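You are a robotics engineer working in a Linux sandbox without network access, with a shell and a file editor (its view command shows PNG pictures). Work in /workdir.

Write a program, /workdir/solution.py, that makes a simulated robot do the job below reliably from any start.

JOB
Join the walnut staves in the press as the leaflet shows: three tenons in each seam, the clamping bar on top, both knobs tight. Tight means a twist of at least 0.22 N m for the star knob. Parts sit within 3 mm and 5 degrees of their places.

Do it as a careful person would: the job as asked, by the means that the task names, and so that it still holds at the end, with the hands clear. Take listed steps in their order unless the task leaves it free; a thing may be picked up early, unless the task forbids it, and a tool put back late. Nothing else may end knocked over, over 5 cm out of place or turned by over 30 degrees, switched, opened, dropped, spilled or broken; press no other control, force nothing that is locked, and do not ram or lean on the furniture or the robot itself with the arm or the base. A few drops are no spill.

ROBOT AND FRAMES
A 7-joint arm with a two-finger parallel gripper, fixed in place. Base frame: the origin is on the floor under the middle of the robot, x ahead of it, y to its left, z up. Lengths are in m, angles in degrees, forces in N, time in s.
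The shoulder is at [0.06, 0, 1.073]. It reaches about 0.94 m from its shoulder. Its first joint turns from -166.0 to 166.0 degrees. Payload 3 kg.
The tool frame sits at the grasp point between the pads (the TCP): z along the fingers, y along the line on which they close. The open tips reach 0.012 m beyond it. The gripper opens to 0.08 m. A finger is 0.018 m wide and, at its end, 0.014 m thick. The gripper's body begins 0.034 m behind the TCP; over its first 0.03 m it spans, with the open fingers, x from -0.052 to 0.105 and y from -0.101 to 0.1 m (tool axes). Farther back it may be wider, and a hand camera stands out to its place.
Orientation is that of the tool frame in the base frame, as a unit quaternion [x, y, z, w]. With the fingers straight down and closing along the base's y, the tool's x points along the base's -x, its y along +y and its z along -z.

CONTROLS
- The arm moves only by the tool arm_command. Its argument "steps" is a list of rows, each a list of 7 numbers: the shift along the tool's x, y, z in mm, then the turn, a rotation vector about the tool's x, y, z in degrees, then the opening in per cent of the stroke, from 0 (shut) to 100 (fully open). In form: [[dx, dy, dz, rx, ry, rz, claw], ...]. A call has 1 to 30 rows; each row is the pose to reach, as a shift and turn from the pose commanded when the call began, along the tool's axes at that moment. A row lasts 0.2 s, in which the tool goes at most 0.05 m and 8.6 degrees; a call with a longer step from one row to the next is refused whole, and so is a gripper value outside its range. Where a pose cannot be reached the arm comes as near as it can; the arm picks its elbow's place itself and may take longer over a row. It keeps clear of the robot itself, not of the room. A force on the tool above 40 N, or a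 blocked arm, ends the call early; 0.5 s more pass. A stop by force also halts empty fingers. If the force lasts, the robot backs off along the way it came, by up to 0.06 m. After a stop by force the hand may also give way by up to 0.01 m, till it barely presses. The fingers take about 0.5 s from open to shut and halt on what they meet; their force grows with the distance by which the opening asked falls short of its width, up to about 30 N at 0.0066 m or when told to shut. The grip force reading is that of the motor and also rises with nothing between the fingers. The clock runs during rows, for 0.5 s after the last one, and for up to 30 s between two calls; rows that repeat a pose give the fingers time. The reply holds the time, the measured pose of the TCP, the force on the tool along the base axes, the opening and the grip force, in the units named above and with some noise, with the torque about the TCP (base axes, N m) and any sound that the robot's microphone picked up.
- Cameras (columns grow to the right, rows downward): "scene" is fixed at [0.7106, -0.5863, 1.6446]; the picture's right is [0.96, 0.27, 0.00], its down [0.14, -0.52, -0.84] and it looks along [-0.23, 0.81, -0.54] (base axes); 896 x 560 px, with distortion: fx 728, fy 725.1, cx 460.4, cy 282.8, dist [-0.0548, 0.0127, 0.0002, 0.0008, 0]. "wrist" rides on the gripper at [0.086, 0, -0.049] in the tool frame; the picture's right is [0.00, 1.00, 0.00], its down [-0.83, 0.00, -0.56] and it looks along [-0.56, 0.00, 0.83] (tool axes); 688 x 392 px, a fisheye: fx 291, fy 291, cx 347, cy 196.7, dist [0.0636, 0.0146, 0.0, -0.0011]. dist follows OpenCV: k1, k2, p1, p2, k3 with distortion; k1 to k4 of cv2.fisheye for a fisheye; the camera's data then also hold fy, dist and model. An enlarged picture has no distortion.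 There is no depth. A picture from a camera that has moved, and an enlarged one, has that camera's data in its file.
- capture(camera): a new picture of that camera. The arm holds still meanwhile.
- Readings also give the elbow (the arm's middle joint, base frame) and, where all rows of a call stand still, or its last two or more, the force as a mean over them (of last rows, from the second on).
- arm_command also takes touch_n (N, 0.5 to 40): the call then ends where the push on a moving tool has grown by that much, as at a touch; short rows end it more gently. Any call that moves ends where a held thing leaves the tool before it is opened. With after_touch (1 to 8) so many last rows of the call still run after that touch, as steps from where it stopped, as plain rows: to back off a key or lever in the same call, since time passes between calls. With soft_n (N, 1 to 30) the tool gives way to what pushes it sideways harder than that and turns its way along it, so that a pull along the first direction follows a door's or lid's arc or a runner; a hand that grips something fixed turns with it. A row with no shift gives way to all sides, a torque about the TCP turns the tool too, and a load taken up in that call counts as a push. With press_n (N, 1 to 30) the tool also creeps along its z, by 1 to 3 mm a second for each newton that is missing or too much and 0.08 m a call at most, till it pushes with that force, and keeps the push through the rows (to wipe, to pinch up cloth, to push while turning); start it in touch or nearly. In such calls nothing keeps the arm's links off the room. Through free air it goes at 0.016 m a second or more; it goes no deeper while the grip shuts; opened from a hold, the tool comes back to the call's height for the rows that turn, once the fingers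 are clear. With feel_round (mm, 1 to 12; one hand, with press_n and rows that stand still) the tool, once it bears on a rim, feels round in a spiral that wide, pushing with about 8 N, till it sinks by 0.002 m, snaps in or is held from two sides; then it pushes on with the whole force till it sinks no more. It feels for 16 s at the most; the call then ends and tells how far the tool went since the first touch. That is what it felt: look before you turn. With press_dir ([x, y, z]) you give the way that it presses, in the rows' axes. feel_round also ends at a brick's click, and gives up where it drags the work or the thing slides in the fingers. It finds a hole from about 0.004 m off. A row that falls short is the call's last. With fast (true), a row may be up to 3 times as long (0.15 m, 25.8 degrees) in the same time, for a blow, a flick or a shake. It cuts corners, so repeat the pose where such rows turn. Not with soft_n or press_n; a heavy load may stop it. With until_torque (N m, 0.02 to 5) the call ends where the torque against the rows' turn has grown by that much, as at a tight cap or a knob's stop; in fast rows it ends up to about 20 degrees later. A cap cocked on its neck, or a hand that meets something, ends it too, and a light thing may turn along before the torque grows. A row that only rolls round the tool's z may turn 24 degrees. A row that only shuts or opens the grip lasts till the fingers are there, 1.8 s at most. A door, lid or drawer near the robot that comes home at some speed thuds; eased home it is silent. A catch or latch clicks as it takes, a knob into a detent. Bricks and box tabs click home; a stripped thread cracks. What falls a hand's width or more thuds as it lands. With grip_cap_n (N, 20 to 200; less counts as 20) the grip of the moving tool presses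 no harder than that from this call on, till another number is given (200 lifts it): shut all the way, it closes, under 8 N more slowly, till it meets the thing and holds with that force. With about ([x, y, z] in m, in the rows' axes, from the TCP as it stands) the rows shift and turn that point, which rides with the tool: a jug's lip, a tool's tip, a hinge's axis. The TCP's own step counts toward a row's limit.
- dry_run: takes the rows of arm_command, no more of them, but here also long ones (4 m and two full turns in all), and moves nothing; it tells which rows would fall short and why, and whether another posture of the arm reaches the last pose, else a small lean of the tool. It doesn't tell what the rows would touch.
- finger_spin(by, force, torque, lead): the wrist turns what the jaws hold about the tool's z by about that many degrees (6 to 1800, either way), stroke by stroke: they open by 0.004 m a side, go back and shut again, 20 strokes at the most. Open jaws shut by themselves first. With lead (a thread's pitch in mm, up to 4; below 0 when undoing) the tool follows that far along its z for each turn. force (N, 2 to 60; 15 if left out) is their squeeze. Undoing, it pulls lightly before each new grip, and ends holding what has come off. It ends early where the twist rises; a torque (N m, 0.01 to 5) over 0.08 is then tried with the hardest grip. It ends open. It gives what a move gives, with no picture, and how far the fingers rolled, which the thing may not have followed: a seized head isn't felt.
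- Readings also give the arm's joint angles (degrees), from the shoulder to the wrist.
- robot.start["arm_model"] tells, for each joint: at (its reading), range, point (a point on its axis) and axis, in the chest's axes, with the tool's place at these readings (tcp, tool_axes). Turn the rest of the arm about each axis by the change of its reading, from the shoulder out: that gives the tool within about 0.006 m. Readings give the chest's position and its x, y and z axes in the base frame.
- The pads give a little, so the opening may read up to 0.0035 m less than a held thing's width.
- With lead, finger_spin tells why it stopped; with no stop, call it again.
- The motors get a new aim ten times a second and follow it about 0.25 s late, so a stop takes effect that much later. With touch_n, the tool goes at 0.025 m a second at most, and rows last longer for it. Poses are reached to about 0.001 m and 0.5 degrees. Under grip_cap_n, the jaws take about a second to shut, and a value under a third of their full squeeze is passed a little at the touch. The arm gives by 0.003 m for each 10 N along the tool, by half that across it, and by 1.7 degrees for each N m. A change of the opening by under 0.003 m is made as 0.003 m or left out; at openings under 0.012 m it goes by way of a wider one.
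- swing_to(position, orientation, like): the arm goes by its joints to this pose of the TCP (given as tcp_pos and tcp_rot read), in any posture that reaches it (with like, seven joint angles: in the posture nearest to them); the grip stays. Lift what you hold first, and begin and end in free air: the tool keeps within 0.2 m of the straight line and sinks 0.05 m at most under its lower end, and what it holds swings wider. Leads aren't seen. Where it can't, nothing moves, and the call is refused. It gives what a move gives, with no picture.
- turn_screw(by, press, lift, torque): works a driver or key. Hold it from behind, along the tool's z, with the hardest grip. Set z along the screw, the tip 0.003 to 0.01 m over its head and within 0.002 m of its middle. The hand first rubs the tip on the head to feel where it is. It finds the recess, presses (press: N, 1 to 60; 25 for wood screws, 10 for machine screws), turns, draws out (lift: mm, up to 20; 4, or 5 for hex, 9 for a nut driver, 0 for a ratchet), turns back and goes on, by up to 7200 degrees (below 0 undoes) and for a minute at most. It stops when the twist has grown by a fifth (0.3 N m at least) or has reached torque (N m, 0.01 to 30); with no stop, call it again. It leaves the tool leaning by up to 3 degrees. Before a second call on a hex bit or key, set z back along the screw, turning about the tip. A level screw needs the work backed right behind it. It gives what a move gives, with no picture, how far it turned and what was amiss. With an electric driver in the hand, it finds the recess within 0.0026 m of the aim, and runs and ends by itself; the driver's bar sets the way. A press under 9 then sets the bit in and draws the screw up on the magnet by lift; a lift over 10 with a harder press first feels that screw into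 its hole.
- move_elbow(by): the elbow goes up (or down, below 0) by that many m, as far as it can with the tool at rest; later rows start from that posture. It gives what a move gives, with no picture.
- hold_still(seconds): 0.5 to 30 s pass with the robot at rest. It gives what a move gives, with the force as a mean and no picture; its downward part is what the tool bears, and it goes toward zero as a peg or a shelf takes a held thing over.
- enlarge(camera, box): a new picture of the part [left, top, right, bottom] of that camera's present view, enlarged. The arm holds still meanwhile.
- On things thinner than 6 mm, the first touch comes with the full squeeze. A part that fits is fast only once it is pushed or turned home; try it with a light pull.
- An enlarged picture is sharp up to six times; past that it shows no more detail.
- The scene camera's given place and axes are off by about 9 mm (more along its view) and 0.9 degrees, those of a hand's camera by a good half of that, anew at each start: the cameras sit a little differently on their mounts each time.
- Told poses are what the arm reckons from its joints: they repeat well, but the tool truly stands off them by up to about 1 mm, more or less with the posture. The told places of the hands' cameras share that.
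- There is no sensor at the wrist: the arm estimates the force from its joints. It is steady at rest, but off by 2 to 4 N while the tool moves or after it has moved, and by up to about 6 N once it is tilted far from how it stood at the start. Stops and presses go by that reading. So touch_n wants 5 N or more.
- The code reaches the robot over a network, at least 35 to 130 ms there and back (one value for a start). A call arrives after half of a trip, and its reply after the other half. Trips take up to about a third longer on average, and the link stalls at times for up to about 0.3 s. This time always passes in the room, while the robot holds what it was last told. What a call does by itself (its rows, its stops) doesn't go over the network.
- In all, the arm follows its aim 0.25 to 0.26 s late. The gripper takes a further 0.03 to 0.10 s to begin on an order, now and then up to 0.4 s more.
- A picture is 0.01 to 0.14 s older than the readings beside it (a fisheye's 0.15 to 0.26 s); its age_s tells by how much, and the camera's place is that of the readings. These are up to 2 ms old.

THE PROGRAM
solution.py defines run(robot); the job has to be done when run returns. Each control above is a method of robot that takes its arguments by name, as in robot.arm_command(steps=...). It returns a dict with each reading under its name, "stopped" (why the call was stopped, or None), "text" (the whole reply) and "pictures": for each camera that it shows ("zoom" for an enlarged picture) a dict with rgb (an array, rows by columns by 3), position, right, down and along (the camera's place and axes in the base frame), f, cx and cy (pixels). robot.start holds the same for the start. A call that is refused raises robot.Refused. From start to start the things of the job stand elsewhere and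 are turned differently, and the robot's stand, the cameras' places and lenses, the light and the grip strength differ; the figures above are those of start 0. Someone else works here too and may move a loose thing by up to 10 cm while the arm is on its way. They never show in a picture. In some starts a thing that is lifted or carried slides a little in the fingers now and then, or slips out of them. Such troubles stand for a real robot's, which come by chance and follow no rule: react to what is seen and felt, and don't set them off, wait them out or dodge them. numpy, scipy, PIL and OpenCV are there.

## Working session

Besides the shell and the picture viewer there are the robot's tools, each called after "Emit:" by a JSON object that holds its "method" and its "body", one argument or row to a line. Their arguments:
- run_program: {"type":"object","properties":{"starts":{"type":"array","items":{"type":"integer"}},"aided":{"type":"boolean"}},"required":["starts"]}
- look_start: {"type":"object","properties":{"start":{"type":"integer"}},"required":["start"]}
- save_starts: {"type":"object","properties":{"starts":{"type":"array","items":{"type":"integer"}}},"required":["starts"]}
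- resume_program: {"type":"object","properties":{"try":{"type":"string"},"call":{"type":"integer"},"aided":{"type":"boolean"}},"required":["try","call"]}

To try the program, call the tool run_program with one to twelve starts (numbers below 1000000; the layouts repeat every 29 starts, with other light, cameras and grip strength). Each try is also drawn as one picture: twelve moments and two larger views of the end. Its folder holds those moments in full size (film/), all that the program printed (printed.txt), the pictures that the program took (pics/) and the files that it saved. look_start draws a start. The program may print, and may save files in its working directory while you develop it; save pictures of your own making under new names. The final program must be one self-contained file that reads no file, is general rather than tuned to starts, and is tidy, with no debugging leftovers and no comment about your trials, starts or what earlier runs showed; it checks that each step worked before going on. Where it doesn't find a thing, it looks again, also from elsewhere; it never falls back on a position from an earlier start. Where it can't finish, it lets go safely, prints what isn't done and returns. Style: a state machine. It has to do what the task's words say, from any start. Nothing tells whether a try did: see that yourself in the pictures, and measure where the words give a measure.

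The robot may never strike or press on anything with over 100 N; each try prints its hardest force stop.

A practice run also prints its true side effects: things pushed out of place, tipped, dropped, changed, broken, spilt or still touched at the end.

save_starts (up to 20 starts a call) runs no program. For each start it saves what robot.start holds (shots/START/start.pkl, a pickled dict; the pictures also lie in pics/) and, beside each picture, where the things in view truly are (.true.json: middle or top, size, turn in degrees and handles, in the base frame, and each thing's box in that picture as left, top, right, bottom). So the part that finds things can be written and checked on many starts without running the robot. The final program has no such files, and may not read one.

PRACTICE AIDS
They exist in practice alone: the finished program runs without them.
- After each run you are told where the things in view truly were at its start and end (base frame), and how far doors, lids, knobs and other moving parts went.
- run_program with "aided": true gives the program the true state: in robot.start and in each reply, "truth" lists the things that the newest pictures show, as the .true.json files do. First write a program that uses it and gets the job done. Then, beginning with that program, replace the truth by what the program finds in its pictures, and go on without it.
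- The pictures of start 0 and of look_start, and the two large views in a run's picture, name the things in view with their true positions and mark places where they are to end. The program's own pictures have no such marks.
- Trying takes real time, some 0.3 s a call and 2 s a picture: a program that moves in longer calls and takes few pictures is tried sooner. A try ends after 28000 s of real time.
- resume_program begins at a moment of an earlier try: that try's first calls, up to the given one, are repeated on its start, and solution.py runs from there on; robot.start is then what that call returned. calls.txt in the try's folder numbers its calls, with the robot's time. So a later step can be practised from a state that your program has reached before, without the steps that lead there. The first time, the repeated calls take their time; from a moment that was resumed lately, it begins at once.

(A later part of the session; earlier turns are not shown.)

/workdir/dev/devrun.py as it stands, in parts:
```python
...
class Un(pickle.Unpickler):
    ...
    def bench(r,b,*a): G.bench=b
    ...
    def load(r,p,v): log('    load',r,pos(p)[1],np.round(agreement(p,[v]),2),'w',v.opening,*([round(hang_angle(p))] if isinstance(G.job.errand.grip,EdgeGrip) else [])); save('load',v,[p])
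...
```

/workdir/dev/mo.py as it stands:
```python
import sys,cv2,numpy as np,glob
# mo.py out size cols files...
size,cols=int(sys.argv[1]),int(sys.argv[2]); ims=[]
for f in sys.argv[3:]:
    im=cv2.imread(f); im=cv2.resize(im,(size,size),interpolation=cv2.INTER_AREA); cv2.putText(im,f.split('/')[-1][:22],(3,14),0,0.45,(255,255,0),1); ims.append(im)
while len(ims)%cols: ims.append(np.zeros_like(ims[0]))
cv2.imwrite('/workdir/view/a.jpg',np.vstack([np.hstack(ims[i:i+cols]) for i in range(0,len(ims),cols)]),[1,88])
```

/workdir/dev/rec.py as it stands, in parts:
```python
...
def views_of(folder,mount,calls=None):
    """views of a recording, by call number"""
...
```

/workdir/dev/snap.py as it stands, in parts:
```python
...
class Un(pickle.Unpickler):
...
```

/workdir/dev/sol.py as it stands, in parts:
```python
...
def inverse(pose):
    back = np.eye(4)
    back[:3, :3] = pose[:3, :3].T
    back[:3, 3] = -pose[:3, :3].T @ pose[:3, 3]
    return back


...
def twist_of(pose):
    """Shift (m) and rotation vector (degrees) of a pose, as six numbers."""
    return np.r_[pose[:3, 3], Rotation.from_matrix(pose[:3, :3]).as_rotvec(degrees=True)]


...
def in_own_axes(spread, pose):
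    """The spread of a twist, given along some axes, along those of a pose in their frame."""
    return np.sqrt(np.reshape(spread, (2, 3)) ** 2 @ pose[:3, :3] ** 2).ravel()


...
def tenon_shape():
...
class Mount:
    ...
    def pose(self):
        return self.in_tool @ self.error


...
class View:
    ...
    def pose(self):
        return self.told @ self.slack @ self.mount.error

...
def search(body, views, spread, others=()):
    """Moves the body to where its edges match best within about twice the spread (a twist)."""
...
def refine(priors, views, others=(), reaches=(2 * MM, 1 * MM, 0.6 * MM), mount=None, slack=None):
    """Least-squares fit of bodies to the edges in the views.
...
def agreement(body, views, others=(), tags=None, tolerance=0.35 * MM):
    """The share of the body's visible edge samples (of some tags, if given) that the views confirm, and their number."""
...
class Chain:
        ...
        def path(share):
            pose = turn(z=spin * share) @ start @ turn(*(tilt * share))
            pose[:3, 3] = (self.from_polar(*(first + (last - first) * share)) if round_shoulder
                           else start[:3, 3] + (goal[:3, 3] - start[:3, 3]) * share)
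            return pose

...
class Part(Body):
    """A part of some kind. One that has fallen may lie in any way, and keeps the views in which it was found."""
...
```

```bash
cd /workdir; ls runs/028_start119/ov | grep -E '^(339|345|350)_'; python3 dev/mo.py 520 3 runs/028_start119/ov/339_load.jpg runs/028_start119/ov/345_load.jpg runs/028_start119/ov/350_load.jpg; W=190 dev/lg 028_start119 480 720 | grep -vE 'stock|leaflet|twist|\] (approach|grasp|lift|check_load|carry|aim|seat|check_seat|choose|recover)$' | sed 's/stopped in row [0-9]*: the force on the tool changed.*got heard: None//' | head -75
```

```text
339_load.jpg
345_load.jpg
350_load.jpg
[484 957s] rack [414.1 -39.8 6.9 -0.7 -0.5 176.3] [(0.86), (0.88)]
[504 991s] rack [414 -39.8 6.8 -0.8 -0.6 176.3] [(0.91), (0.85)]
[511 1005s] fallen tenon [71.6 -24.7 17.6] None
[511 1005s] cpu 15s
[511 1005s] errand seat inner stave Face at [-452.6 -61.4 37.1 0.5 0.4 91.1] lean1 o-54 slant1 l0 sw0 m1.0 cost1.5 -> [0 0 168 0 0 0]
[517 1022s] confirm True [-452 -61.3 37.6 0.5 0.4 91.2] 1.0
[518 1028s] touch [0.5 0 -0.4 -0.1 0.1 0.1] F [0.2, 0.0, 1.8] w 0.0382
[521 1031s] load True [-0.39 0.11 -1.23 -0.33 0.46 0.06] [1 103] w 0.0239
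[521 1031s] deliver seat [0 0 168 0 0 0] lean 0 slant 1 sw 0.0 miny -135.0
[527 1045s] load True [-0.18 0.07 -1.72 -0.96 0.92 0.09] [1 100] w 0.0239
[529 1050s] stop:  F [0.4, 1.1
[529 1050s] touch [-0.5 -1.2 -21.9 0.3 -0.2 0.4] F [0.4, 1.1, 1.7] w 0.0239
[530 1053s] press {'rows': 12} [0.7 0.6 15.6 0.4 0.5 -0.7] F [0.7, -2.2, 12.4] w 0.0239
[531 1070s] press {'feel_round': 3} [1.3 1.8 15.4 0.1 0.1 0.4] F [-2.4, 1.5, 5.1] w 0.0239
[531 1070s] TROUBLE seat the inner stave does not go down into its seat
[532 1072s] touch [1.3 -0.1 4.3 0.1 0.2 0] F [0.4, 0.2, -4.9] w 0.0239
[533 1072s] load True [0.92 -0.05 -5.68 -1.2 5.36 -0.01] [1 69] w 0.0239
[533 1072s] deliver seat [0 0 168 0 0 0] lean 0 slant 5 sw 0.0 miny 0
[536 1076s] load True [0.95 -0.02 -5.64 -1.49 5.24 0.02] [0.99 73] w 0.0239
[538 1081s] stop:  F [-0.7, 1.
[538 1081s] touch [2.5 -2 -21.8 -0.2 0 0.1] F [-0.7, 1.0, 0.7] w 0.0239
[539 1084s] press {'rows': 12} [0.3 1.5 18.8 0 -0.1 -0.1] F [-1.5, -0.4, 11.4] w 0.0239
[540 1101s] press {'feel_round': 3} [4.2 -0.6 13.1 -0.1 2.1 -0.8] F [0.4, 0.4, 6.7] w 0.0239
[540 1101s] TROUBLE seat the inner stave does not go down into its seat
[541 1104s] touch [0.1 1.4 4.4 -0.2 -0.2 0.1] F [0.1, -1.9, -3.4] w 0.0239
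[542 1104s] load True [1.41 0.05 -7.77 -1.73 7.58 0.14] [1 73] w 0.0239
[542 1104s] deliver seat [0 0 168 0 0 0] lean 0 slant 8 sw 0.0 miny 0
[545 1108s] load True [1.44 0.06 -7.76 -1.92 7.55 0.15] [1 76] w 0.0239
[547 1113s] stop:  F [0.8, 0.4
[547 1113s] touch [2.5 -1.3 -22.2 0.3 0 0.1] F [0.8, 0.4, 0.4] w 0.0239
[548 1116s] press {'rows': 12} [-0.8 0.7 19.1 0.6 -0.1 0] F [-0.8, -1.2, 13.9] w 0.0239
[549 1122s] stop: stopped in row 5: it sank and bears again, or is held from two sides; the commanded pose is now the measured one heard: None F [1.0, 1.6, -0.7] w 0.0239 at [-56.7 -1.7 152.
[549 1122s] press {'feel_round': 3} [-3 -2.9 1.2 1.3 -0.3 0] F [1.0, 1.6, -0.7] w 0.0239
[552 1126s] built [-3.1 0.5 167.4 0.3 -0.1 -0.1] True 1.0
[552 1126s] errand seat tenon Face at [372.3 -37 34.4 -0.8 -0.5 176.3] lean1 o0 slant1 l0 sw0 m1.0 cost0.0 -> [-100 0 187.2 0 0 0]
[557 1138s] confirm True [371.8 -36.3 34.4 -0.8 -0.5 175.7] 1.0
[558 1143s] touch [-0.3 0.5 -0.6 -0.2 -0.3 -0.2] F [-1.0, -1.2, 0.4] w 0.0218
[561 1146s] load True [-0.13 -0.2 -1.47 0.74 -0.6 0.08] [1 61] w 0.0073
[561 1146s] deliver seat [-100 0 187.2 0 0 0] lean 0 slant 1 sw 0.0 miny -135.0
[567 1160s] load True [0 -0.13 -1.42 0.47 -0.64 0.22] [0.98 62] w 0.0073
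[569 1166s] stop:  F [0.9, 0.
[569 1166s] touch [-0.8 -0.4 -3 0 0 0.2] F [0.9, 0.7, 2.4] w 0.0073
[572 1170s] built [-103.5 0.9 187.3 0 -0.2 -0.3] True 0.88
[572 1170s] errand seat tenon Face at [368.7 -84 34.1 -0.8 -0.6 176.3] lean1 o0 slant1 l0 sw0 m1.0 cost0.0 -> [0 0 187.2 0 0 180]
[577 1183s] confirm True [368.9 -84.1 34.1 -0.8 -0.5 175.9] 0.99
[578 1187s] touch [0.1 -0.1 0.2 0.2 0.2 0] F [-0.2, -0.5, 1.1] w 0.0212
[581 1190s] load True [0.36 -0.16 -0.51 0.67 -0.65 0.05] [0.97 59] w 0.0073
[581 1190s] deliver seat [0 0 187.2 0 0 180] lean 0 slant 1 sw 0.0 miny -135.0
[585 1200s] load True [0.39 -0.13 -0.48 0.38 -0.72 -0.19] [1 61] w 0.0073
[587 1206s] touch [0.3 0 -2.9 -0.2 0 -0.2] F [-2.3, -0.5, 5.2] w 0.0073
[590 1210s] built [-4.6 0.8 187.1 -0.2 0.1 -179.7] True 1.0
[590 1210s] errand None
[590 1210s] TROUBLE choose no tenon is to be found
[592 1215s] touch [-0.9 0.3 0.4 0 0 0] F [0.6, 0.0, -2.0] w 0.0313
[592 1215s] survey
[613 1245s] rack [414 -39.7 6.7 -0.8 -0.6 176.3] []
[631 1275s] rack [414 -39.5 6.7 -0.9 -0.6 176.3] []
[653 1310s] rack [414 -39.7 6.7 -0.9 -0.6 176.3] []
[653 1310s] cpu 11s
[653 1310s] errand None
[653 1310s] TROUBLE choose no tenon is to be found
[655 1315s] touch [-0.8 0.2 -0.1 0 0 0] F [0.4, -2.1, -1.8] w 0.0414
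[655 1315s] survey
[675 1345s] rack [414 -39.7 6.8 -0.9 -0.6 176.3] []
[695 1378s] rack [414.1 -39.6 6.7 -1 -0.6 176.3] []
[715 1411s] rack [414.1 -39.8 6.6 -1 -0.6 176.3] []
[715 1411s] cpu 11s
[715 1411s] errand None
[715 1411s] TROUBLE choose no tenon is to be found
[715 1411s] give_up
[715 1411s] retire
```

View /workdir/view/a.jpg

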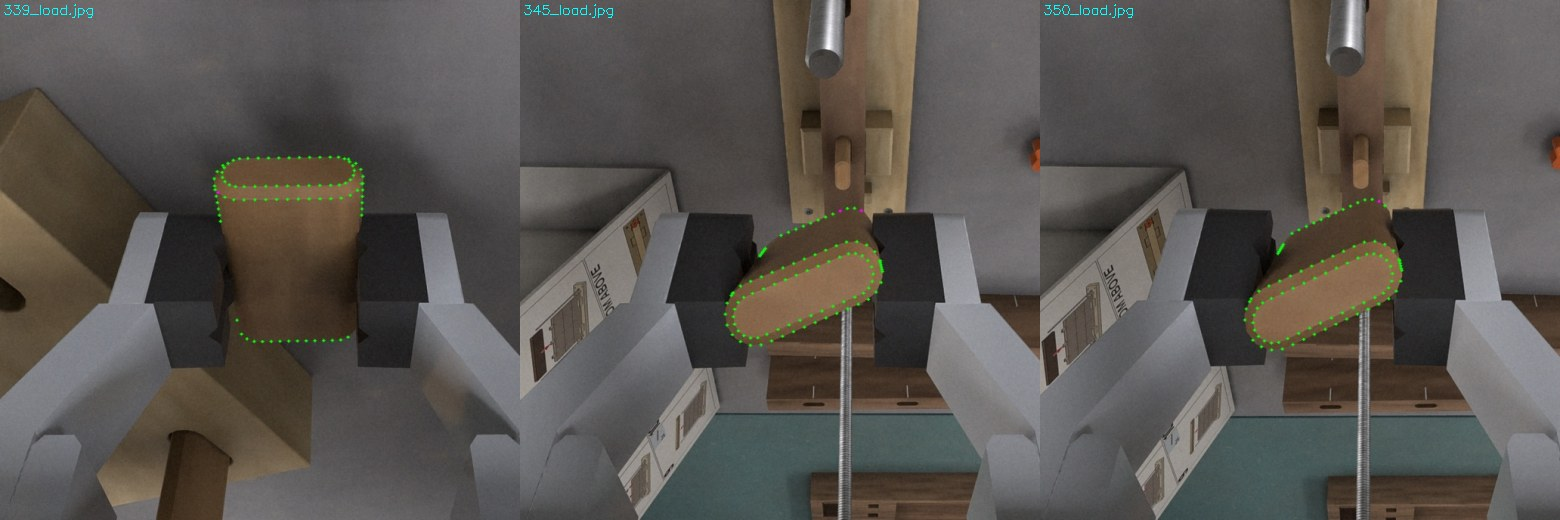

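```bash
cd /workdir; ls runs/028_start119/ov | grep -E '^(239|258|442|527|536|552)_'; python3 dev/mo.py 520 3 runs/028_start119/ov/{239_built,258_built,442_built,527_load,536_load,552_built}.jpg; grep -hE 'press|\] +touch' runs/02[78]_start*/log.txt | grep -c press; for f in runs/02[078]_start*/log.txt; do awk -v f=$f '/errand/{k=$5" "$6; o=$0; sub(/.*lean[0-9]* /,"",o); sub(/ l-?[0-9]* sw.*/,"",o)} /press \{/{print substr(f,6,12), k, o, $0}' $f; done | sed 's/  */ /g' | grep -v tenon | cut -c1-170
```

```text
239_built.jpg
258_built.jpg
442_built.jpg
527_load.jpg
536_load.jpg
552_built.jpg
38
020_start18/ inner stave [175 352s] errand seat inner stave at [249.3 -23.3 37.4 -0.1 0.1 83.6] o-36 d16 p0 l0 open38 sw0/0 cost1.0 -> [ 0. 0. 112. 0. 0. 0.] [189 388s] p
020_start21/ last outer [391 792s] errand seat last outer stave at [-356.4 -63. 37.5 0.3 -0.1 87.3] o0 d16 p0 l0 open38 sw0/0 cost0.0 -> [ -0. -0. 224. 0. 0. 0.] [413 839
020_start25/ knob at [422 899s] errand seat knob at [ 116.9 -187.8 4. 0. -0. 17.4] o0 d4 p0 l0 open51 sw0/0 cost0.0 -> [174. 0. 276. 0. -0. 30.] [438 931s] press {'rows':
027_start100 last outer o0 slant0 [397 780s] press {'rows': 12} [ 0.4 0.3 -0.9 0.2 0.5 -0.1] F [0.1, -3.0, 13.3] w 0.0238
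027_start101 first outer o0 slant0 [93 222s] press {'rows': 12} [ 0.3 -0.1 3.4 0.3 0.2 -0. ] F [-2.1, -0.2, -1.3] w 0.024
027_start101 first outer o0 slant0 [94 227s] press {'feel_round': 3} [ 0.8 -1.1 -0.4 0.9 0.2 0.1] F [-0.4, 0.7, -1.8] w 0.024
027_start102 knob Face o0 slant0 [621 1254s] press {'rows': 12} [ 1. 0.3 1.3 -0.1 -0.1 0.1] F [3.3, 3.2, 4.9] w 0.0371
027_start105 knob Face o0 slant0 [523 1140s] press {'rows': 12} [-0.8 0.8 7.9 0. 0. 0.1] F [0.1, 0.5, 4.4] w 0.0365
027_start105 knob Face o0 slant0 [524 1143s] press {'feel_round': 3} [ 0.7 -0.3 0.6 -0.1 -0. 0.1] F [-0.4, -0.6, 2.5] w 0.0365
028_start119 inner stave o-54 slant1 [530 1053s] press {'rows': 12} [ 0.7 0.6 15.6 0.4 0.5 -0.7] F [0.7, -2.2, 12.4] w 0.0239
028_start119 inner stave o-54 slant1 [531 1070s] press {'feel_round': 3} [ 1.3 1.8 15.4 0.1 0.1 0.4] F [-2.4, 1.5, 5.1] w 0.0239
028_start119 inner stave o-54 slant1 [539 1084s] press {'rows': 12} [ 0.3 1.5 18.8 0. -0.1 -0.1] F [-1.5, -0.4, 11.4] w 0.0239
028_start119 inner stave o-54 slant1 [540 1101s] press {'feel_round': 3} [ 4.2 -0.6 13.1 -0.1 2.1 -0.8] F [0.4, 0.4, 6.7] w 0.0239
028_start119 inner stave o-54 slant1 [548 1116s] press {'rows': 12} [-0.8 0.7 19.1 0.6 -0.1 0. ] F [-0.8, -1.2, 13.9] w 0.0239
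028_start119 inner stave o-54 slant1 [549 1122s] press {'feel_round': 3} [-3. -2.9 1.2 1.3 -0.3 0. ] F [1.0, 1.6, -0.7] w 0.0239
028_start120 inner stave o-18 slant0 [285 588s] press {'rows': 12} [ 0.4 1. -0.4 0.3 0.6 -0.2] F [1.0, -3.8, 13.7] w 0.0239
028_start125 first outer o-72 slant7 [88 176s] press {'rows': 12} [-0.2 0.6 20. -0.2 -0.2 0.1] F [-4.4, 7.1, 12.9] w 0.0239
028_start125 first outer o-72 slant7 [89 180s] press {'feel_round': 3} [-0.2 1.8 -1.8 -1. 1.3 -0.1] F [1.7, 1.2, -1.4] w 0.0239
028_start139 knob Face o0 slant0 [550 1199s] press {'rows': 12} [-0.4 -0.3 9.5 0.1 -0. 0.3] F [-0.7, -0.7, 5.7] w 0.0367
028_start139 knob Face o0 slant0 [551 1206s] press {'feel_round': 3} [ 3.3 -0.5 2.5 0.2 -0.2 0.2] F [0.5, -0.2, 0.8] w 0.0367
```

View /workdir/view/a.jpg

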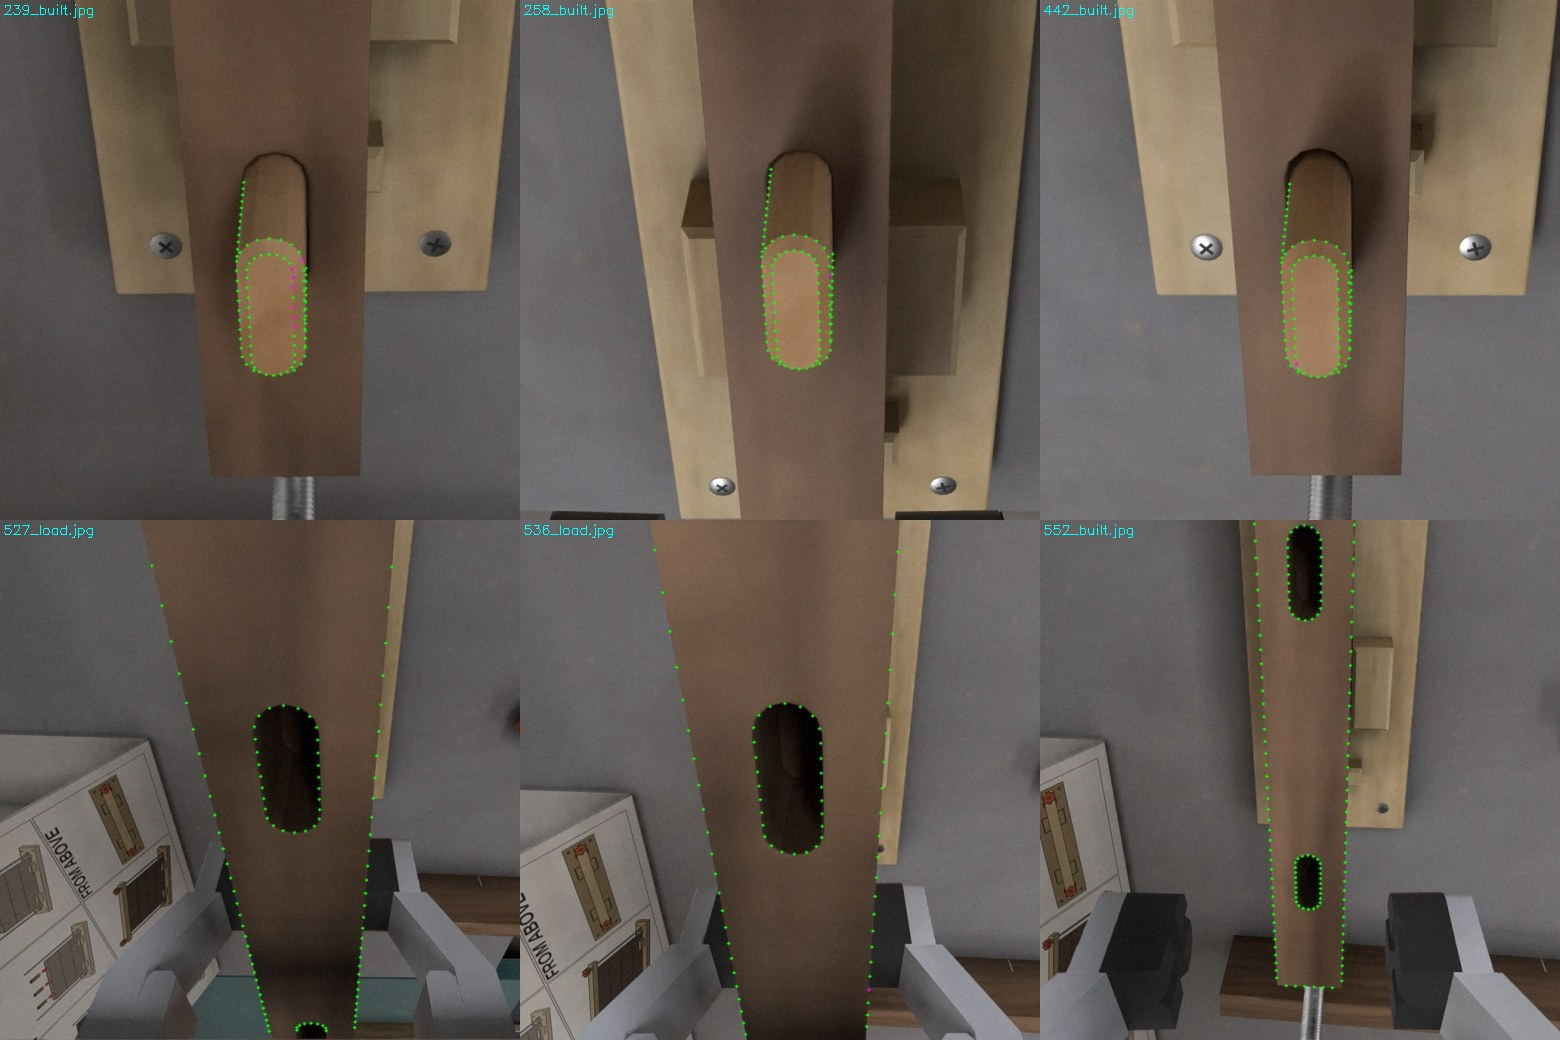

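```bash
cd /workdir; cat > /tmp/s1.py <<'E'
import glob,re,numpy as np
num=lambda s:np.array([float(x) for x in s.split()])
for f in sorted(glob.glob('runs/02[78]_start*/log.txt')):
    kind=None; sup=np.zeros(6); out=[]; load=None; tch=None; pr=False
    for l in open(f):
        m=re.search(r'errand seat (\w+ ?\w*)',l)
        if m: kind=m.group(1); pr=False
        m=re.search(r'load True \[([^\]]*)\]',l)
        if m: load=num(m.group(1))
        if 'press {' in l: pr=True
        m=re.search(r'built \[([^\]]*)\] True',l)
        if m and kind:
            p=num(m.group(1))
            if 'tenon' in kind:
                x=p[0]-round(p[0]/100)*100-sup[0]; s=1 if abs(p[5])<90 else -1
                out.append(f'{x*s:+.1f}{"p" if pr else ""}({load[0]:+.1f})')
            elif 'knob' not in kind: sup=p; out.append(f'| {p[0]:+.1f}{"P" if pr else ""} |')
    print(f[5:18],' '.join(out))
E
python3 /tmp/s1.py
```

```text
027_start100/ | -0.1 | -0.1(-0.9) +0.9(-1.1) +1.0(-0.8) | +0.3 | +0.5(-0.9) +1.0(-0.9) +1.7(-0.8) | -0.4 | -0.0(-0.9) +0.5(-1.2) -0.1p(-1.0) | -2.3P | | -0.2 |
027_start101/ | +0.8P | +0.5(-0.4) +0.5(-0.7) +1.4(-0.7) | +0.2 | -0.6(-0.4) +2.2(-0.9) +2.1(-0.2) | -0.1 | +0.0(-0.9) +1.3(-0.6) +1.3(-0.7) | -1.6 | | +0.7 |
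027_start102/ | -0.2 | -0.2(-0.2) +0.3(-0.5) +1.4(+2.0) | +0.5 | +0.6(-0.8) -0.0(-0.1) +0.1(-0.6) | +0.9 | +0.9(-0.5) +0.8(-1.2) +1.0(-0.4) | +1.6 | | +1.3 |
027_start103/ | +0.1 | -0.3p(-0.2) +1.2(-0.8) +0.5(-1.5) | -0.3 | +0.1p(-0.2) +1.5(-1.3) +1.9(-0.8) | +0.1 | +0.6(-0.8) +0.5(-1.4) +0.2(-0.2) | -3.6 | | -3.3 |
027_start104/ | +0.3 | +0.7(-0.5) +1.1(-0.8) +1.4(-0.3) | -0.3 | +1.1(-0.2) +1.0(-1.1) +1.3(-0.9) | +0.5 |
027_start105/ | +0.3 | +0.6p(+0.8) +1.0(-0.8) +0.0(-0.5) | -0.6 | +0.5(-0.7) +0.5p(-0.5) -0.1(-1.5) | +0.7 | -0.3p(-0.4) +1.8(-1.1) +1.0(-0.8) | -1.6 | | -2.6 |
027_start106/ | +0.1 | +1.0(-0.1) +0.7(-1.2) +1.5(-0.7) | +0.2 | +0.2(-0.8) +0.9(-1.2) +0.7(-0.2) | -0.1 | +0.4(-0.9) -0.9(+0.6) -1.0p(+0.2) | -2.7 | | +0.4 |
027_start107/ | -0.1 | +0.9(-0.5) +1.3(-0.8) -0.5p(-0.3) | -0.2 | -0.2p(-0.3) +0.9(-1.0) +1.2(+0.6) | +0.5 | +0.0(-1.7) +0.8(-0.9) +0.6(-0.6)
028_start115/ | +0.4 | +0.2(-0.1) +1.3(-1.4) +1.1(-0.4) | +0.4 | -0.1(-0.8) +1.7(-0.8) +1.1(-1.0) | -0.4 | +0.2(-0.9) +1.0(-0.8) +0.8(-0.8) | -2.9 | | +0.1 |
028_start116/ | -0.0 | +0.5(-0.9) +0.4(-1.2) +0.7p(-0.6) | +0.5 | +0.0(-1.6) +1.4(+0.7) +1.1(-1.1) | -0.2 | +0.5(-0.7) +0.3(-0.6) -1.4(+0.9) | +1.3 | | -0.8 |
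028_start119/ | +0.0 | +0.8(-1.3) +1.1(-1.0) +0.9p(-0.6) | -0.1 | +0.5(-0.7) +1.9(-1.4) -0.0(-0.9) | -3.1P | -0.4(+0.0) +1.5(+0.4)
028_start120/ | -0.3 | +1.1(-1.0) +0.9(-1.1) +0.4(-1.3) | -0.3 | +0.4(-0.8) +0.9(-0.8) +0.5(-1.2) | +0.4P | +0.9(-1.4) +0.0(-1.0) +0.8(-1.6) | -2.0 | | -1.7 |
028_start123/ | +0.7 | +0.3(-0.6) +0.0(-1.4) +1.8(-1.2) | +0.3 | +0.2(-0.5) -0.5(-0.1) +1.6(-0.3) | -0.2 | +0.4(-1.1) +0.3(-1.3) +0.3(-1.6) | -2.6 | | -2.1 |
028_start125/ | +0.5P | +0.1(-1.4) +0.2(-0.2) +0.4(-1.0) | +1.0 | +0.3(-0.2) +0.4(-0.8) +1.7(-0.8) | +0.8 | -0.2(-0.4) +0.2(-0.2) +0.4(-0.9) | -3.0 | | +0.4 |
028_start127/ | +0.4 | -0.4p(-1.1) +0.5(-0.5) +0.9(-0.7) | +0.3 | -0.0(-0.5) +0.6(-1.1) +0.2(-1.1) | -0.4 | -0.0(-1.3) -0.4p(-0.9) -0.4(+0.1) | -3.2 | | -0.2 |
028_start128/ | +0.1 | +0.5(-0.5) +0.8(-0.3) +1.3(-0.7) | -0.1 | +0.0(-1.2) -0.9p(-1.0) +1.6(-0.8) | +0.2 | +0.0(-1.8) +0.1(-1.1) +1.1(-0.4) | -0.9 | | +0.8 |
028_start131/ | -0.4 | +0.2(-0.2) +0.7(-0.5) +1.8p(-0.7) | +0.9 | +0.2(-0.8) +0.7(-0.6) +0.4(-0.8) | +0.3 | +0.6(-0.3) +1.2(-0.5) +0.8(-0.4) | -0.4 | | +0.7 |
028_start139/ | +0.2 | -0.3p(+1.0) -0.7p(-2.7) +0.2(+0.4) | +0.4 | +0.6(-1.2) +0.4(-0.1) +0.5(-0.5) | +0.3 | -0.2(-1.3) +0.1(-2.5) +0.2p(+1.7) | -1.9 | | +2.1 |
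028_start142/ | +0.2 | +0.0(-0.4) +0.2p(-1.2) +0.4(-0.2) | -0.1 | +0.4(-1.5) +0.5(-1.5) +0.6(-1.2) | -0.5 | +0.8(-1.0) +1.5(-1.3) -0.5(-0.8) | +0.8 | | +1.1 |
028_start143/ | -0.1 | +0.2(-1.0) +2.4(-1.2) +0.6(-0.9) | +0.4 | -0.2(-0.3) +0.7p(-0.1) +1.0(-0.8) | -0.0 | +0.1(-0.8) +1.6(-0.5) +0.9(-0.8) | -2.2 | | -0.3 |
```

```bash
cd /workdir; cat dev/rec.py dev/snap.py dev/t_fallen.py dev/mkres.sh; cat src/20_shapes.py | sed -n 1,97p
```

```text
import pickle,glob,os,time,numpy as np,cv2,traceback
class Recorder:
    def __init__(s,robot):
        s._r=robot; s.Refused=robot.Refused; s.start=robot.start; s.calls=[]; s.t0=time.time(); s.tr=0
    def __getattr__(s,name):
        def f(**kw):
            t=time.time()
            if len(s.calls)>1500 or t-s.t0>4200: print('CALL LIMIT'); raise SystemExit
            try: r=getattr(s._r,name)(**kw)
            except s._r.Refused as e:
                s.calls.append((name,kw,('refused',str(e)))); raise
            s.tr+=time.time()-t
            c=dict(r); c['pictures']={k:{a:b for a,b in p.items() if a!='rgb'} for k,p in r.get('pictures',{}).items()}
            s.calls.append((name,kw,c)); return r
        return f
    def save(s):
        pickle.dump((s.start,s.calls),open('rec.pkl','wb'))
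        print(f'real {time.time()-s.t0:.0f}s, of that in calls {s.tr:.0f}s, {len(s.calls)} calls')
class End(BaseException): pass
class Replayer:
    class Refused(Exception): pass
    def __init__(s,folder,stop=None):
        s.folder=folder; s.start,s.calls=pickle.load(open(folder+'/rec.pkl','rb')); s.i=0; s.stop=stop
        s.files=[f for f in sorted(glob.glob(folder+'/pics/*.png'),key=lambda f:int(os.path.basename(f).split('_')[0])) if not os.path.basename(f).startswith('000')]
        n=sum(len(c[2]['pictures']) for c in s.calls if isinstance(c[2],dict)); s.files=s.files[len(s.files)-n:]; s.k=0
    def next(s):
        name,kw,c=s.calls[s.i]; s.i+=1
        if isinstance(c,tuple): return name,kw,c
        c=dict(c); c['pictures']={k:dict(p) for k,p in c['pictures'].items()}
        for p in c['pictures'].values(): p['rgb']=cv2.imread(s.files[s.k])[:,:,::-1].copy(); s.k+=1
        return name,kw,c
    def __getattr__(s,name):
        def f(**kw):
            if s.i>=len(s.calls) or s.i==s.stop: raise End()
            if s.calls[s.i][0]!=name: print('replay diverges at',s.i,name,'recorded',s.calls[s.i][0]); raise End()
            _,_,c=s.next()
            if isinstance(c,tuple): raise s.Refused(c[1])
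            return c
        return f
def views_of(folder,mount,calls=None):
    """views of a recording, by call number"""
    import sol
    start,C=pickle.load(open(folder+'/rec.pkl','rb')); V={}
    files=[f for f in sorted(glob.glob(folder+'/pics/*.png'),key=lambda f:int(os.path.basename(f).split('_')[0])) if not os.path.basename(f).startswith('000')]
    n=sum(len(c[2]['pictures']) for c in C if isinstance(c[2],dict)); files=files[len(files)-n:]; k=0
    arm=sol.Arm.__new__(sol.Arm)
    if 'tcp_pos' in start: arm.note(start)
    for i,(name,kw,c) in enumerate(C,1):
        if isinstance(c,tuple): continue
        if 'tcp_pos' in c: arm.note(c)
        for p in c['pictures'].values():
            if name=='enlarge' and (calls is None or i in calls):
                p=dict(p,rgb=cv2.imread(files[k])[:,:,::-1].copy()); V[i]=sol.View(p,mount,arm.pose,arm.width)
            k+=1
    return V
def run_with(robot,fn):
    r=Recorder(robot)
    try: fn(r)
    except Exception: traceback.print_exc(file=__import__('sys').stdout)
    finally: r.save()
"""offline: load a snapshot of a run"""
import sys,os,pickle,glob
sys.path.insert(0,'/workdir/dev')
from dbg import *
KINDS={k.name:k for k in vars(sol).values() if isinstance(k,Kind)}
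class Un(pickle.Unpickler):
    def persistent_load(s,i): return None if i=='robot' else KINDS[i[1:]] if i[0]=='K' else KINDS[i[1:]].shape
def snap(run,name): return Un(open(glob.glob(f'/workdir/runs/{run}/snap/{name}*')[0],'rb')).load()[0]
def calls(run): return pickle.load(open(f'/workdir/runs/{run}/rec.pkl','rb'))[1]
def show(run,a,b):
    C=calls(run)
    for i in range(a-1,b):
        n,kw,c=C[i]
        print(i+1,n,{k:(v if k!='steps' else (len(v),np.round(v[-1],1))) for k,v in kw.items() if k not in('orientation','press_dir')},*([c.get('tcp_pos'),c.get('joint angles'),c.get('force'),(c.get('stopped') or '')[:60]] if isinstance(c,dict) else [c]))
"""offline find_fallen on the recorded close views: t_fallen.py RUN..."""
import sys,re,time; sys.path.insert(0,'/workdir/dev')
from snap import *
import rec
def cases(run):
    log=open(f'runs/{run}/log.txt').read(); snaps=sorted((int(os.path.basename(f).split('_')[0]),f) for f in glob.glob(f'runs/{run}/snap/*'))
    base=int(re.match(r'\[(\d+)',log).group(1))
    for m in re.finditer(r'\[(\d+) \d+s\]\s+fallen (.*?) \[([^\]]*)\] (.*)',log):
        n=int(m.group(1)); f=next((f for k,f in snaps if k>=n),snaps[-1][1]); j=Un(open(f,'rb')).load()[0]; b=j.bench; mt=j.eyes.mount
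        V=rec.views_of('runs/'+run,mt,range(n-base-45,n-base+1)); vs=list(V.values())
        if not hasattr(mt,'grey'): mt.grey=prevailing_grey(list(rec.views_of('runs/'+run,mt,range(0,60)).values()))
        spot=apply(b.press.pose,np.array(m.group(3).split(),float)/1000); kind=KINDS[m.group(2)]
        b.loose=[p for p in b.loose if not(p.sightings and p.kind is kind and np.linalg.norm(p.middle()[:3,3]-spot)<kind.shape.radius+0.01)]
        yield n,kind,spot,vs[-2:],b,m.group(4)
if __name__=='__main__':
  os.makedirs('view/f',exist_ok=True)
  for run in sys.argv[1:]:
    for n,kind,spot,vs,b,old in cases(run):
        t=time.time(); p=find_fallen(kind,spot,vs,b.lookalikes(kind),b.in_view())
        print(run,n,kind.name,np.round(b.local(shift(*spot))[:3,3]*1000),[len(silhouette(kind,v,spot,b.lookalikes(kind))) for v in vs],'->',p and (np.round(b.local(p.middle())[:3,3]*1000,1),np.round(p.pose[2,:3],2),round(float(quality_of(p,vs,b.in_view())),2)),f'{time.time()-t:.0f}s',flush=True)
        for i,v in enumerate(vs):
            im=overlay(v,[p] if p else [],b.in_view()).copy()
            for q in silhouette(kind,v,spot,b.lookalikes(kind)): im[q[1],q[0]]=(255,0,0)
            cv2.imwrite(f'view/f/{run}_{n}_{i}.jpg',im)
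#!/bin/bash
# mkres RUN SNAP 'stop expr' ['hook stmts']
cat > /workdir/solution.py <<P
import sys; sys.path.insert(0,'/workdir/dev')
def run(robot):
    import devrun, numpy as np, sol
    def hook(job):
        job.troubles=job.dead_ends=0; job.n0=len(job.bench.built)
        if not hasattr(job.eyes.mount,'grey'): job.eyes.mount.grey=None
        ${4:-pass}
    devrun.main(robot,snap='/workdir/runs/$1/snap/$2.pkl',stop=lambda job,name: $3,hook=hook)
P
# ---------------------------------------------------------------- the parts' shapes


class Shape:
    """Edge samples of a part, in its own frame, and boxes that stand for its bulk."""

    def __init__(self):
        self.point, self.tangent, self.face_a, self.face_b = (np.zeros((0, 3)) for _ in range(4))
        self.round, self.weight, self.tag = np.zeros(0), np.zeros(0), np.zeros(0, "U12")
        self.solids = np.zeros((0, 2, 3))

    @property
    def radius(self):
        return float(np.linalg.norm(self.point, axis=1).max())

    def bulk(self):
        """Boxes that enclose the part."""
        return np.array([[self.point.min(axis=0), self.point.max(axis=0)]])

    def add(self, point, tangent, face_a, face_b, weight=1.0, tag="", round_by=0.0):
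        fields = dict(point=point, tangent=tangent, face_a=face_a, face_b=face_b, weight=weight, tag=tag, round=round_by)
        for name, value in fields.items():
            old = getattr(self, name)
            setattr(self, name, np.concatenate([old, np.broadcast_to(value, (len(point), *old.shape[1:]))]))

    def line(self, start, end, face_a, face_b, spacing, **how):
        """An edge between two faces, given by their normals."""
        start, end = np.array(start, float), np.array(end, float)
        count = max(2, int(np.linalg.norm(end - start) / spacing + 0.37))
        share = (np.arange(count) + 1.0) / (count + 1)
        self.add(start + share[:, None] * (end - start), unit(end - start), face_a, face_b, **how)

    def loop(self, outline, z, face, wall=None, **how):
        """A closed curve of (x, y) points at a height, between a face (None: an upright one) and a chamfer.

        wall is 1 for a chamfer that faces up, -1 for one that faces down, and None at a hole's rim.
        """
        points = np.column_stack([outline, np.full(len(outline), z)])
        tangent = unit(np.roll(points, -1, axis=0) - np.roll(points, 1, axis=0))
        outward = np.cross(tangent, UP)
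        self.add(points, tangent, outward if face is None else face, face if wall is None else unit(outward + wall * UP), **how)

    def column(self, x, y, low, high, radius, spacing, outward=(0, 0, 0), **how):
        """The two outlines of an upright cylinder, or of the half of it that faces outward."""
        for side in (1, -1):
            self.line((x, y, low), (x, y, high), outward, outward, spacing, round_by=side * radius, **how)

    def solid(self, low, high, inset=0.3 * MM):
        box = np.array([np.minimum(low, high) + inset, np.maximum(low, high) - inset])
        self.solids = np.concatenate([self.solids, box[None]])

    def box(self, low, high, spacing, foot=1.0, bevel=0.0, **how):
        """A box's twelve edges; foot weighs the four lowest ones."""
        corners, axes = np.array([low, high], float), np.eye(3)
        weight = how.pop("weight", 1.0)
        for a, b, c in ((0, 1, 2), (1, 2, 0), (2, 0, 1)):
            for i, j in itertools.product((0, 1), repeat=2):
                ends = corners.copy()
                ends[:, b], ends[:, c] = corners[i, b], corners[j, c]
                face_a, face_b = axes[b] * (2 * i - 1), axes[c] * (2 * j - 1)
                lowest = face_a[2] + face_b[2] < 0
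                if foot or not lowest:
                    self.line(*(ends - bevel * (face_a + face_b)), face_a, face_b, spacing,
                              weight=weight * (foot if lowest else 1), **how)
        self.solid(low, high, 0.3 * MM + bevel)

    def beam(self, length, width, height, **how):
        """A long box below the origin. Only its ends tell where it lies along its length, so they count for more."""
        self.box((-length / 2, -width / 2, -height), (length / 2, width / 2, 0), 4 * MM, foot=0.5, **how)
        ends = np.abs(self.tangent[:, 0]) < 0.5
        self.tag[ends] = "end"
        self.weight[ends] *= 3

    def facing(self, eye):
        """The samples that face an eye, and where they are."""
        sight = unit(eye - self.point)
        sideways = unit(np.cross(self.tangent, sight)) * np.sign(self.round)[:, None]
        sharp = np.maximum(np.sum(self.face_a * sight, axis=1), np.sum(self.face_b * sight, axis=1)) > 0.08
        index = np.flatnonzero(np.where(self.round == 0, sharp, np.sum(sideways * self.face_a, axis=1) >= 0))
        return index, (self.point + sideways * np.abs(self.round)[:, None])[index]


def circle(radius, count, x=0.0, y=0.0):
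    angle = np.arange(count) * 2 * np.pi / count
    return np.column_stack([x + radius * np.cos(angle), y + radius * np.sin(angle)])


def stadium(length, width, count, x=0.0, y=0.0):
    """An oblong with round ends, along x; count points to each end and side."""
    half, radius = (length - width) / 2, width / 2
    angle = (np.arange(count) + 0.5) * np.pi / count - np.pi / 2
    end = np.column_stack([half + radius * np.cos(angle), radius * np.sin(angle)])
    side = np.column_stack([half - 2 * half * (np.arange(count) + 0.5) / count, np.full(count, radius)])
    return np.vstack([end, side, -end, -side]) + [x, y]
```

```bash
cd /workdir; cat > dev/t_load.py <<'E'
import sys,re; sys.path.insert(0,'/workdir/dev')
from snap import *
import rec
cases=[]
for run in sys.argv[1:]:
    fs=sorted((int(os.path.basename(f).split('_')[0]),f) for f in glob.glob(f'runs/{run}/snap/*_check_load.pkl'))
    js=[(n,Un(open(f,'rb')).load()[0]) for n,f in fs]; js=[(n,j) for n,j in js if j.bench.held.kind is TENON and isinstance(j.errand.grip,FaceGrip)][:3]
    V=rec.views_of('runs/'+run,js[0][1].eyes.mount,[n+1 for n,_ in js])
    cases+=[(run,j.bench.held,V[n+1]) for n,j in js if n+1 in V]
for t,w,c in ((8,21.8,1.3),(7.85,21.8,1.3),(8,21.5,1.3),(7.85,21.6,1.3),(8.15,22,1.3),(8,21.8,1.15),(8,21.8,1.45)):
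    sol.TENON_THICKNESS,sol.TENON_WIDTH,sol.TENON_CHAMFER=t*MM,w*MM,c*MM; shape=sol.tenon_shape(); out=[]
    for run,p,v in cases:
        q=Part(TENON,p.pose.copy()); q.held=True; q.shape=shape
        search(q,[v],in_own_axes((2*MM,0.3*MM,1.5*MM,0.3,2.5,0.3),q.pose)); refine({q:(q.pose.copy(),in_own_axes(IN_HAND,q.pose))},[v])
        out.append([*(q.pose-p.pose)[:3,3]*1000,twist_of(q.pose@inverse(p.pose))[4],agreement(q,[v],tolerance=0.1*MM)[0]])
    print(t,w,c,np.round(np.median(out,0),2),np.round(np.std(out,0),2),len(out))
E
python3 dev/t_load.py $(ls runs | grep '^028')
```

```text
8 21.8 1.3 [-0.74 -0.23  1.16 -0.07  0.94] [0.46 0.43 0.33 0.48 0.04] 36
7.85 21.8 1.3 [-0.59 -0.2   1.06 -0.13  0.83] [0.55 0.42 0.4  0.49 0.06] 36
8 21.5 1.3 [-0.26 -0.25  0.91 -0.33  0.94] [0.38 0.45 0.32 0.34 0.04] 36
7.85 21.6 1.3 [-0.22 -0.23  0.85 -0.3   0.86] [0.6  0.43 0.41 0.6  0.06] 36
8.15 22 1.3 [-1.36 -0.25  1.49  0.17  0.92] [0.66 0.45 0.32 0.87 0.04] 36
8 21.8 1.15 [-1.28 -0.22  1.41  0.22  0.76] [0.68 0.44 0.43 0.58 0.07] 36
8 21.8 1.45 [-0.34 -0.17  0.92 -0.21  0.7 ] [0.33 0.4  0.23 0.27 0.08] 36
```

```bash
cd /workdir; sed -i 's/for t,w,c in .*/for t,w,c in ((8,21.6,1.3),(8,21.4,1.3),(8,21.3,1.3),(8,21.2,1.3),(8.05,21.4,1.3),(8.05,21.4,1.33),(8,21.5,1.35)):/' dev/t_load.py; python3 dev/t_load.py $(ls runs | grep '^028'); cat dev/t_fall.py; cat dev/t_plan.py | head -60
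```

```text
8 21.6 1.3 [-0.45 -0.24  1.   -0.24  0.94] [0.32 0.44 0.32 0.35 0.04] 36
8 21.4 1.3 [-0.11 -0.25  0.82 -0.41  0.95] [0.23 0.45 0.24 0.18 0.04] 36
8 21.3 1.3 [ 0.06 -0.25  0.73 -0.49  0.95] [0.24 0.46 0.23 0.19 0.03] 36
8 21.2 1.3 [ 0.21 -0.26  0.66 -0.58  0.95] [0.24 0.46 0.24 0.15 0.04] 36
8.05 21.4 1.3 [-0.18 -0.27  0.88 -0.38  0.94] [0.31 0.45 0.26 0.24 0.04] 36
8.05 21.4 1.33 [-0.07 -0.25  0.8  -0.41  0.95] [0.38 0.45 0.34 0.2  0.03] 36
8 21.5 1.35 [-0.1  -0.25  0.8  -0.37  0.94] [0.37 0.44 0.26 0.35 0.05] 36
# offline: fallen parts at random places
from t_plan import *
def built_to(b,step):
    for i in range(step):
        kind,place=STEPS[i]; p=[q for q in b.loose if q.kind is kind][0]; b.loose.remove(p); p.pose=b.press.pose@place; b.built.append(p)
def L6(b,p): return str(mm(twist_of(b.local(p)))[:3].round().astype(int).tolist())+f'l{lean_of(p):.0f}'
def play(ch,b,part,step):
    pl=Planner(ch,b); out=[]; tool=b.press.pose@shift(0,-0.1,0.35)@FINGERS_DOWN; sw=0
    for n in range(6):
        t0=time.time(); e=pl.next_errand()
        if not e: out.append('STUCK'); break
        if e.part is not part and not part.sightings and lean_of(part.pose)<5: out.append('ok'); break
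        g=e.grip; p=e.part
        d=f'{e.way}({p.kind.name[:3]} sl{slant_of(g.on(p.pose)):.0f} r{getattr(g,"risk",g.cost):.1f} m{e.margins}'
        try:
            if not pl.route(NS(pose=tool,swivel=sw,opening=g.opening,width=0),g.way_up(p.pose)[-1],e.swivel): raise Trouble('no way there')
            if e.way==DRAG:
                p.pose=resting(p.kind,e.goal); tool=raised(g.on(p.pose),0.06); sw=e.swivel; d+=' '+L6(b,p.pose)
            else:
                tool=raised(g.on(p.pose),0.03); b.take(p,g.on(p.pose)@inverse(g.lean),g.flip)
                r=pl.delivery(e,NS(pose=tool,swivel=e.swivel,opening=0,width=g.width)) if e.way!=SLIDE else NS(swivel=0,postures=[])
                goal=raised(e.goal@inverse(p.pose),SEAT_DEPTH[p.kind]+2*HOVER if e.way==SEAT else 0.04)
                d+=f' sl{slant_of(goal):.0f} '+L6(b,e.goal); sw=r.swivel
                if e.way==SEAT: out.append(d+f' {time.time()-t0:.0f}s) ok'); break
                b.put(e.goal@inverse(p.pose),b.loose); tool=raised(goal,clear_height(p.kind,p.pose)-0.04)
                if lean_of(p.pose)>135 and p.kind in REVERSIBLE: p.pose=p.pose@p.kind.turned_over
                if p.kind is KNOB: l=lean_of(p.pose); ax=unit(np.cross(UP,p.pose[:3,2])); m=shift(*p.middle()[:3,3]); p.pose=resting(KNOB,m@turn(*ax*(90*round(l/90)-l))@inverse(m)@p.pose) if l>1 else p.pose
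                p.sightings=[1] if lean_of(p.pose)>5 else ()
        except Trouble as t: out.append(d+f' TROUBLE {t})'); break
        out.append(d+f' {time.time()-t0:.0f}s)')
    return ' '.join(out)
CASES={'side':(INNER_STAVE,4,turn(x=90)),'lastside':(LAST_STAVE,12,turn(x=90)),'firstflip':(FIRST_STAVE,0,turn(x=180)),'lastflip':(LAST_STAVE,12,turn(x=180)),
       'bar':(BAR,13,turn(x=90)),'bar0':(BAR,0,turn(x=90)),'knobflip':(KNOB,15,turn(x=180)),'knobedge':(KNOB,15,turn(y=90)@turn(z=30)),'knobtilt':(KNOB,15,turn(y=54)@turn(z=30))}
if __name__=='__main__':
  rng=np.random.default_rng(int(sys.argv[2]))
  for name in sys.argv[1].split(','):
    kind,step,tilt=CASES[name]
    for s in rng.choice(29,int(sys.argv[3]),replace=False):
        ch,b=world(s); built_to(b,step)
        if step<13 and kind is not BAR:
            bar=[q for q in b.loose if q.kind is BAR][0]; bar.pose=resting(BAR,b.press.pose@shift(0,-0.15))
        part=[q for q in b.loose if q.kind is kind][0]; b.loose.remove(part); room=Room(ch,b.obstacles(b.surroundings))
        while True:
            pose=resting(kind,b.press.pose@upright(rng.uniform(-0.45,0.45),rng.uniform(-0.22,0.2),0,rng.uniform(0,360))@tilt@inverse(kind.centre))
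            if room.body_gap(pose,kind.shape)>0.002 and b.on_top(Part(kind,pose).outline()): break
        part.pose=pose; part.sightings=[1]; b.loose.append(part)
        print(name,s,L6(b,part.middle()),f'gap{room.body_gap(pose,kind.shape)*1000:.0f}',play(ch,b,part,step),flush=True)
from dbg import *
import time
from types import SimpleNamespace as NS
L=pickle.load(open('dev/layouts.pkl','rb'))
def world(s,rng=None):
    P,T=L[s]; st=pickle.load(open(f'shots/{s}/start.pkl','rb')); ch=Chain(st)
    b=Bench(Body(press_shape(),P.copy()),ch.shoulder)
    b.leaflet=Body(leaflet_shape(),P@shift(0.06 if s==9 else -0.36,-0.009)@LEAFLET_LINE)
    ten=[t for t in T if 'tenon' in t['name']]; c=np.mean([t['centre'] for t in ten],0)
    b.rack=Part(RACK,upright(*c[:2],TABLE+RACK_HEIGHT,ten[0]['yaw'])); b.loose=[Part(TENON,b.rack.pose@k) for k in RACK_SLOTS]
    outer=[FIRST_STAVE,LAST_STAVE]
    for t in T:
        n=t['name']
        if 'tenon' in n: continue
        k=outer.pop(0) if 'outer' in n else INNER_STAVE if 'inner' in n else BAR if 'bar' in n else KNOB
        b.loose.append(Part(k,upright(*t['centre'][:2],TABLE+k.height,t['yaw'])))
    return ch,b
def describe(e,b):
    g=e.grip; tw=twist_of(inverse(turn(z=yaw_of(g.hold))@FINGERS_DOWN)@g.hold)
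    d=f"{e.part.kind.name[:5]}"
    x=[f'o{g.hold[0,3]*1000:.0f}'*bool(g.hold[0,3]),f'p{tw[4]:.0f}'*bool(abs(tw[4])>1),f'l{twist_of(g.lean)[3]:.0f}'*bool(abs(twist_of(g.lean)[3])>1),f'd{-g.hold[2,3]*1000:.0f}'*bool(abs(-g.hold[2,3]-GRIP_DEPTHS[e.part.kind][0])>1e-6)]
    d+=''.join(x)+'k'*bool(abs(g.width-GRIP_WIDTH[e.part.kind])>1e-4)+f's{e.swivel:.0f}'*bool(e.swivel)
    if e.way!=SEAT:
        a,c=b.local(e.part.pose),b.local(e.goal); d='['+d+' '+e.way+f" {a[0,3]:.2f},{a[1,3]:.2f}>{c[0,3]:.2f},{c[1,3]:.2f},{yaw_of(c):.0f}]"
    return d
def simulate(ch,b,routes=True,hook=None):
    pl=Planner(ch,b); out=[]; tool=b.press.pose@shift(0,0,0.35)@FINGERS_DOWN; t0=time.time(); rows=0; sw=0
    for n in range(30):
        if len(b.built)==len(STEPS): break
        if hook: hook(b,n)
        e=pl.next_errand()
        if not e: out.append('STUCK at '+STEPS[len(b.built)][0].name); break
        d=describe(e,b); part=e.part; k=part.kind
        r=pl.route(NS(pose=tool,swivel=sw,opening=e.grip.opening,width=0),raised(e.grip.on(part.pose),LOOK_HEIGHT[k]),e.swivel); d+='' if r else ' NOROUTE'; d+='j'*bool(r and r.postures)
        b.loose.remove(part); tool=raised(e.grip.on(part.pose),0.035); part.pose=inverse(e.grip.hold); b.held=part; sw=e.swivel
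        if e.way not in (SLIDE,DRAG):
            way=e.way; r=pl.delivery(e,NS(pose=tool,swivel=e.swivel,opening=0,width=e.grip.width)); sw=r.swivel; d+=' CHANGED'*(way!=e.way)
            rows+=len(r.poses); z=r.hub[2,3]; d+='J'*bool(len(r.postures)); y=min([b.local(p)[1,3] for p in r.poses]+[0]); d+=f'y{y*100:.0f}'*bool(y<-0.18)
        b.held=None; part.pose=e.goal; (b.built if e.way==SEAT else b.loose).append(part); tool=raised(e.goal@e.grip.hold,LOOK_HEIGHT[k])
        if d!='tenon': out.append(d)
    return ' '.join(out)+f' ({time.time()-t0:.0f}s, {rows} rows)'
if __name__=='__main__':
    for s in (map(int,sys.argv[1:]) if sys.argv[1:] else range(29)):
        print(s,simulate(*world(s)),flush=True)
```

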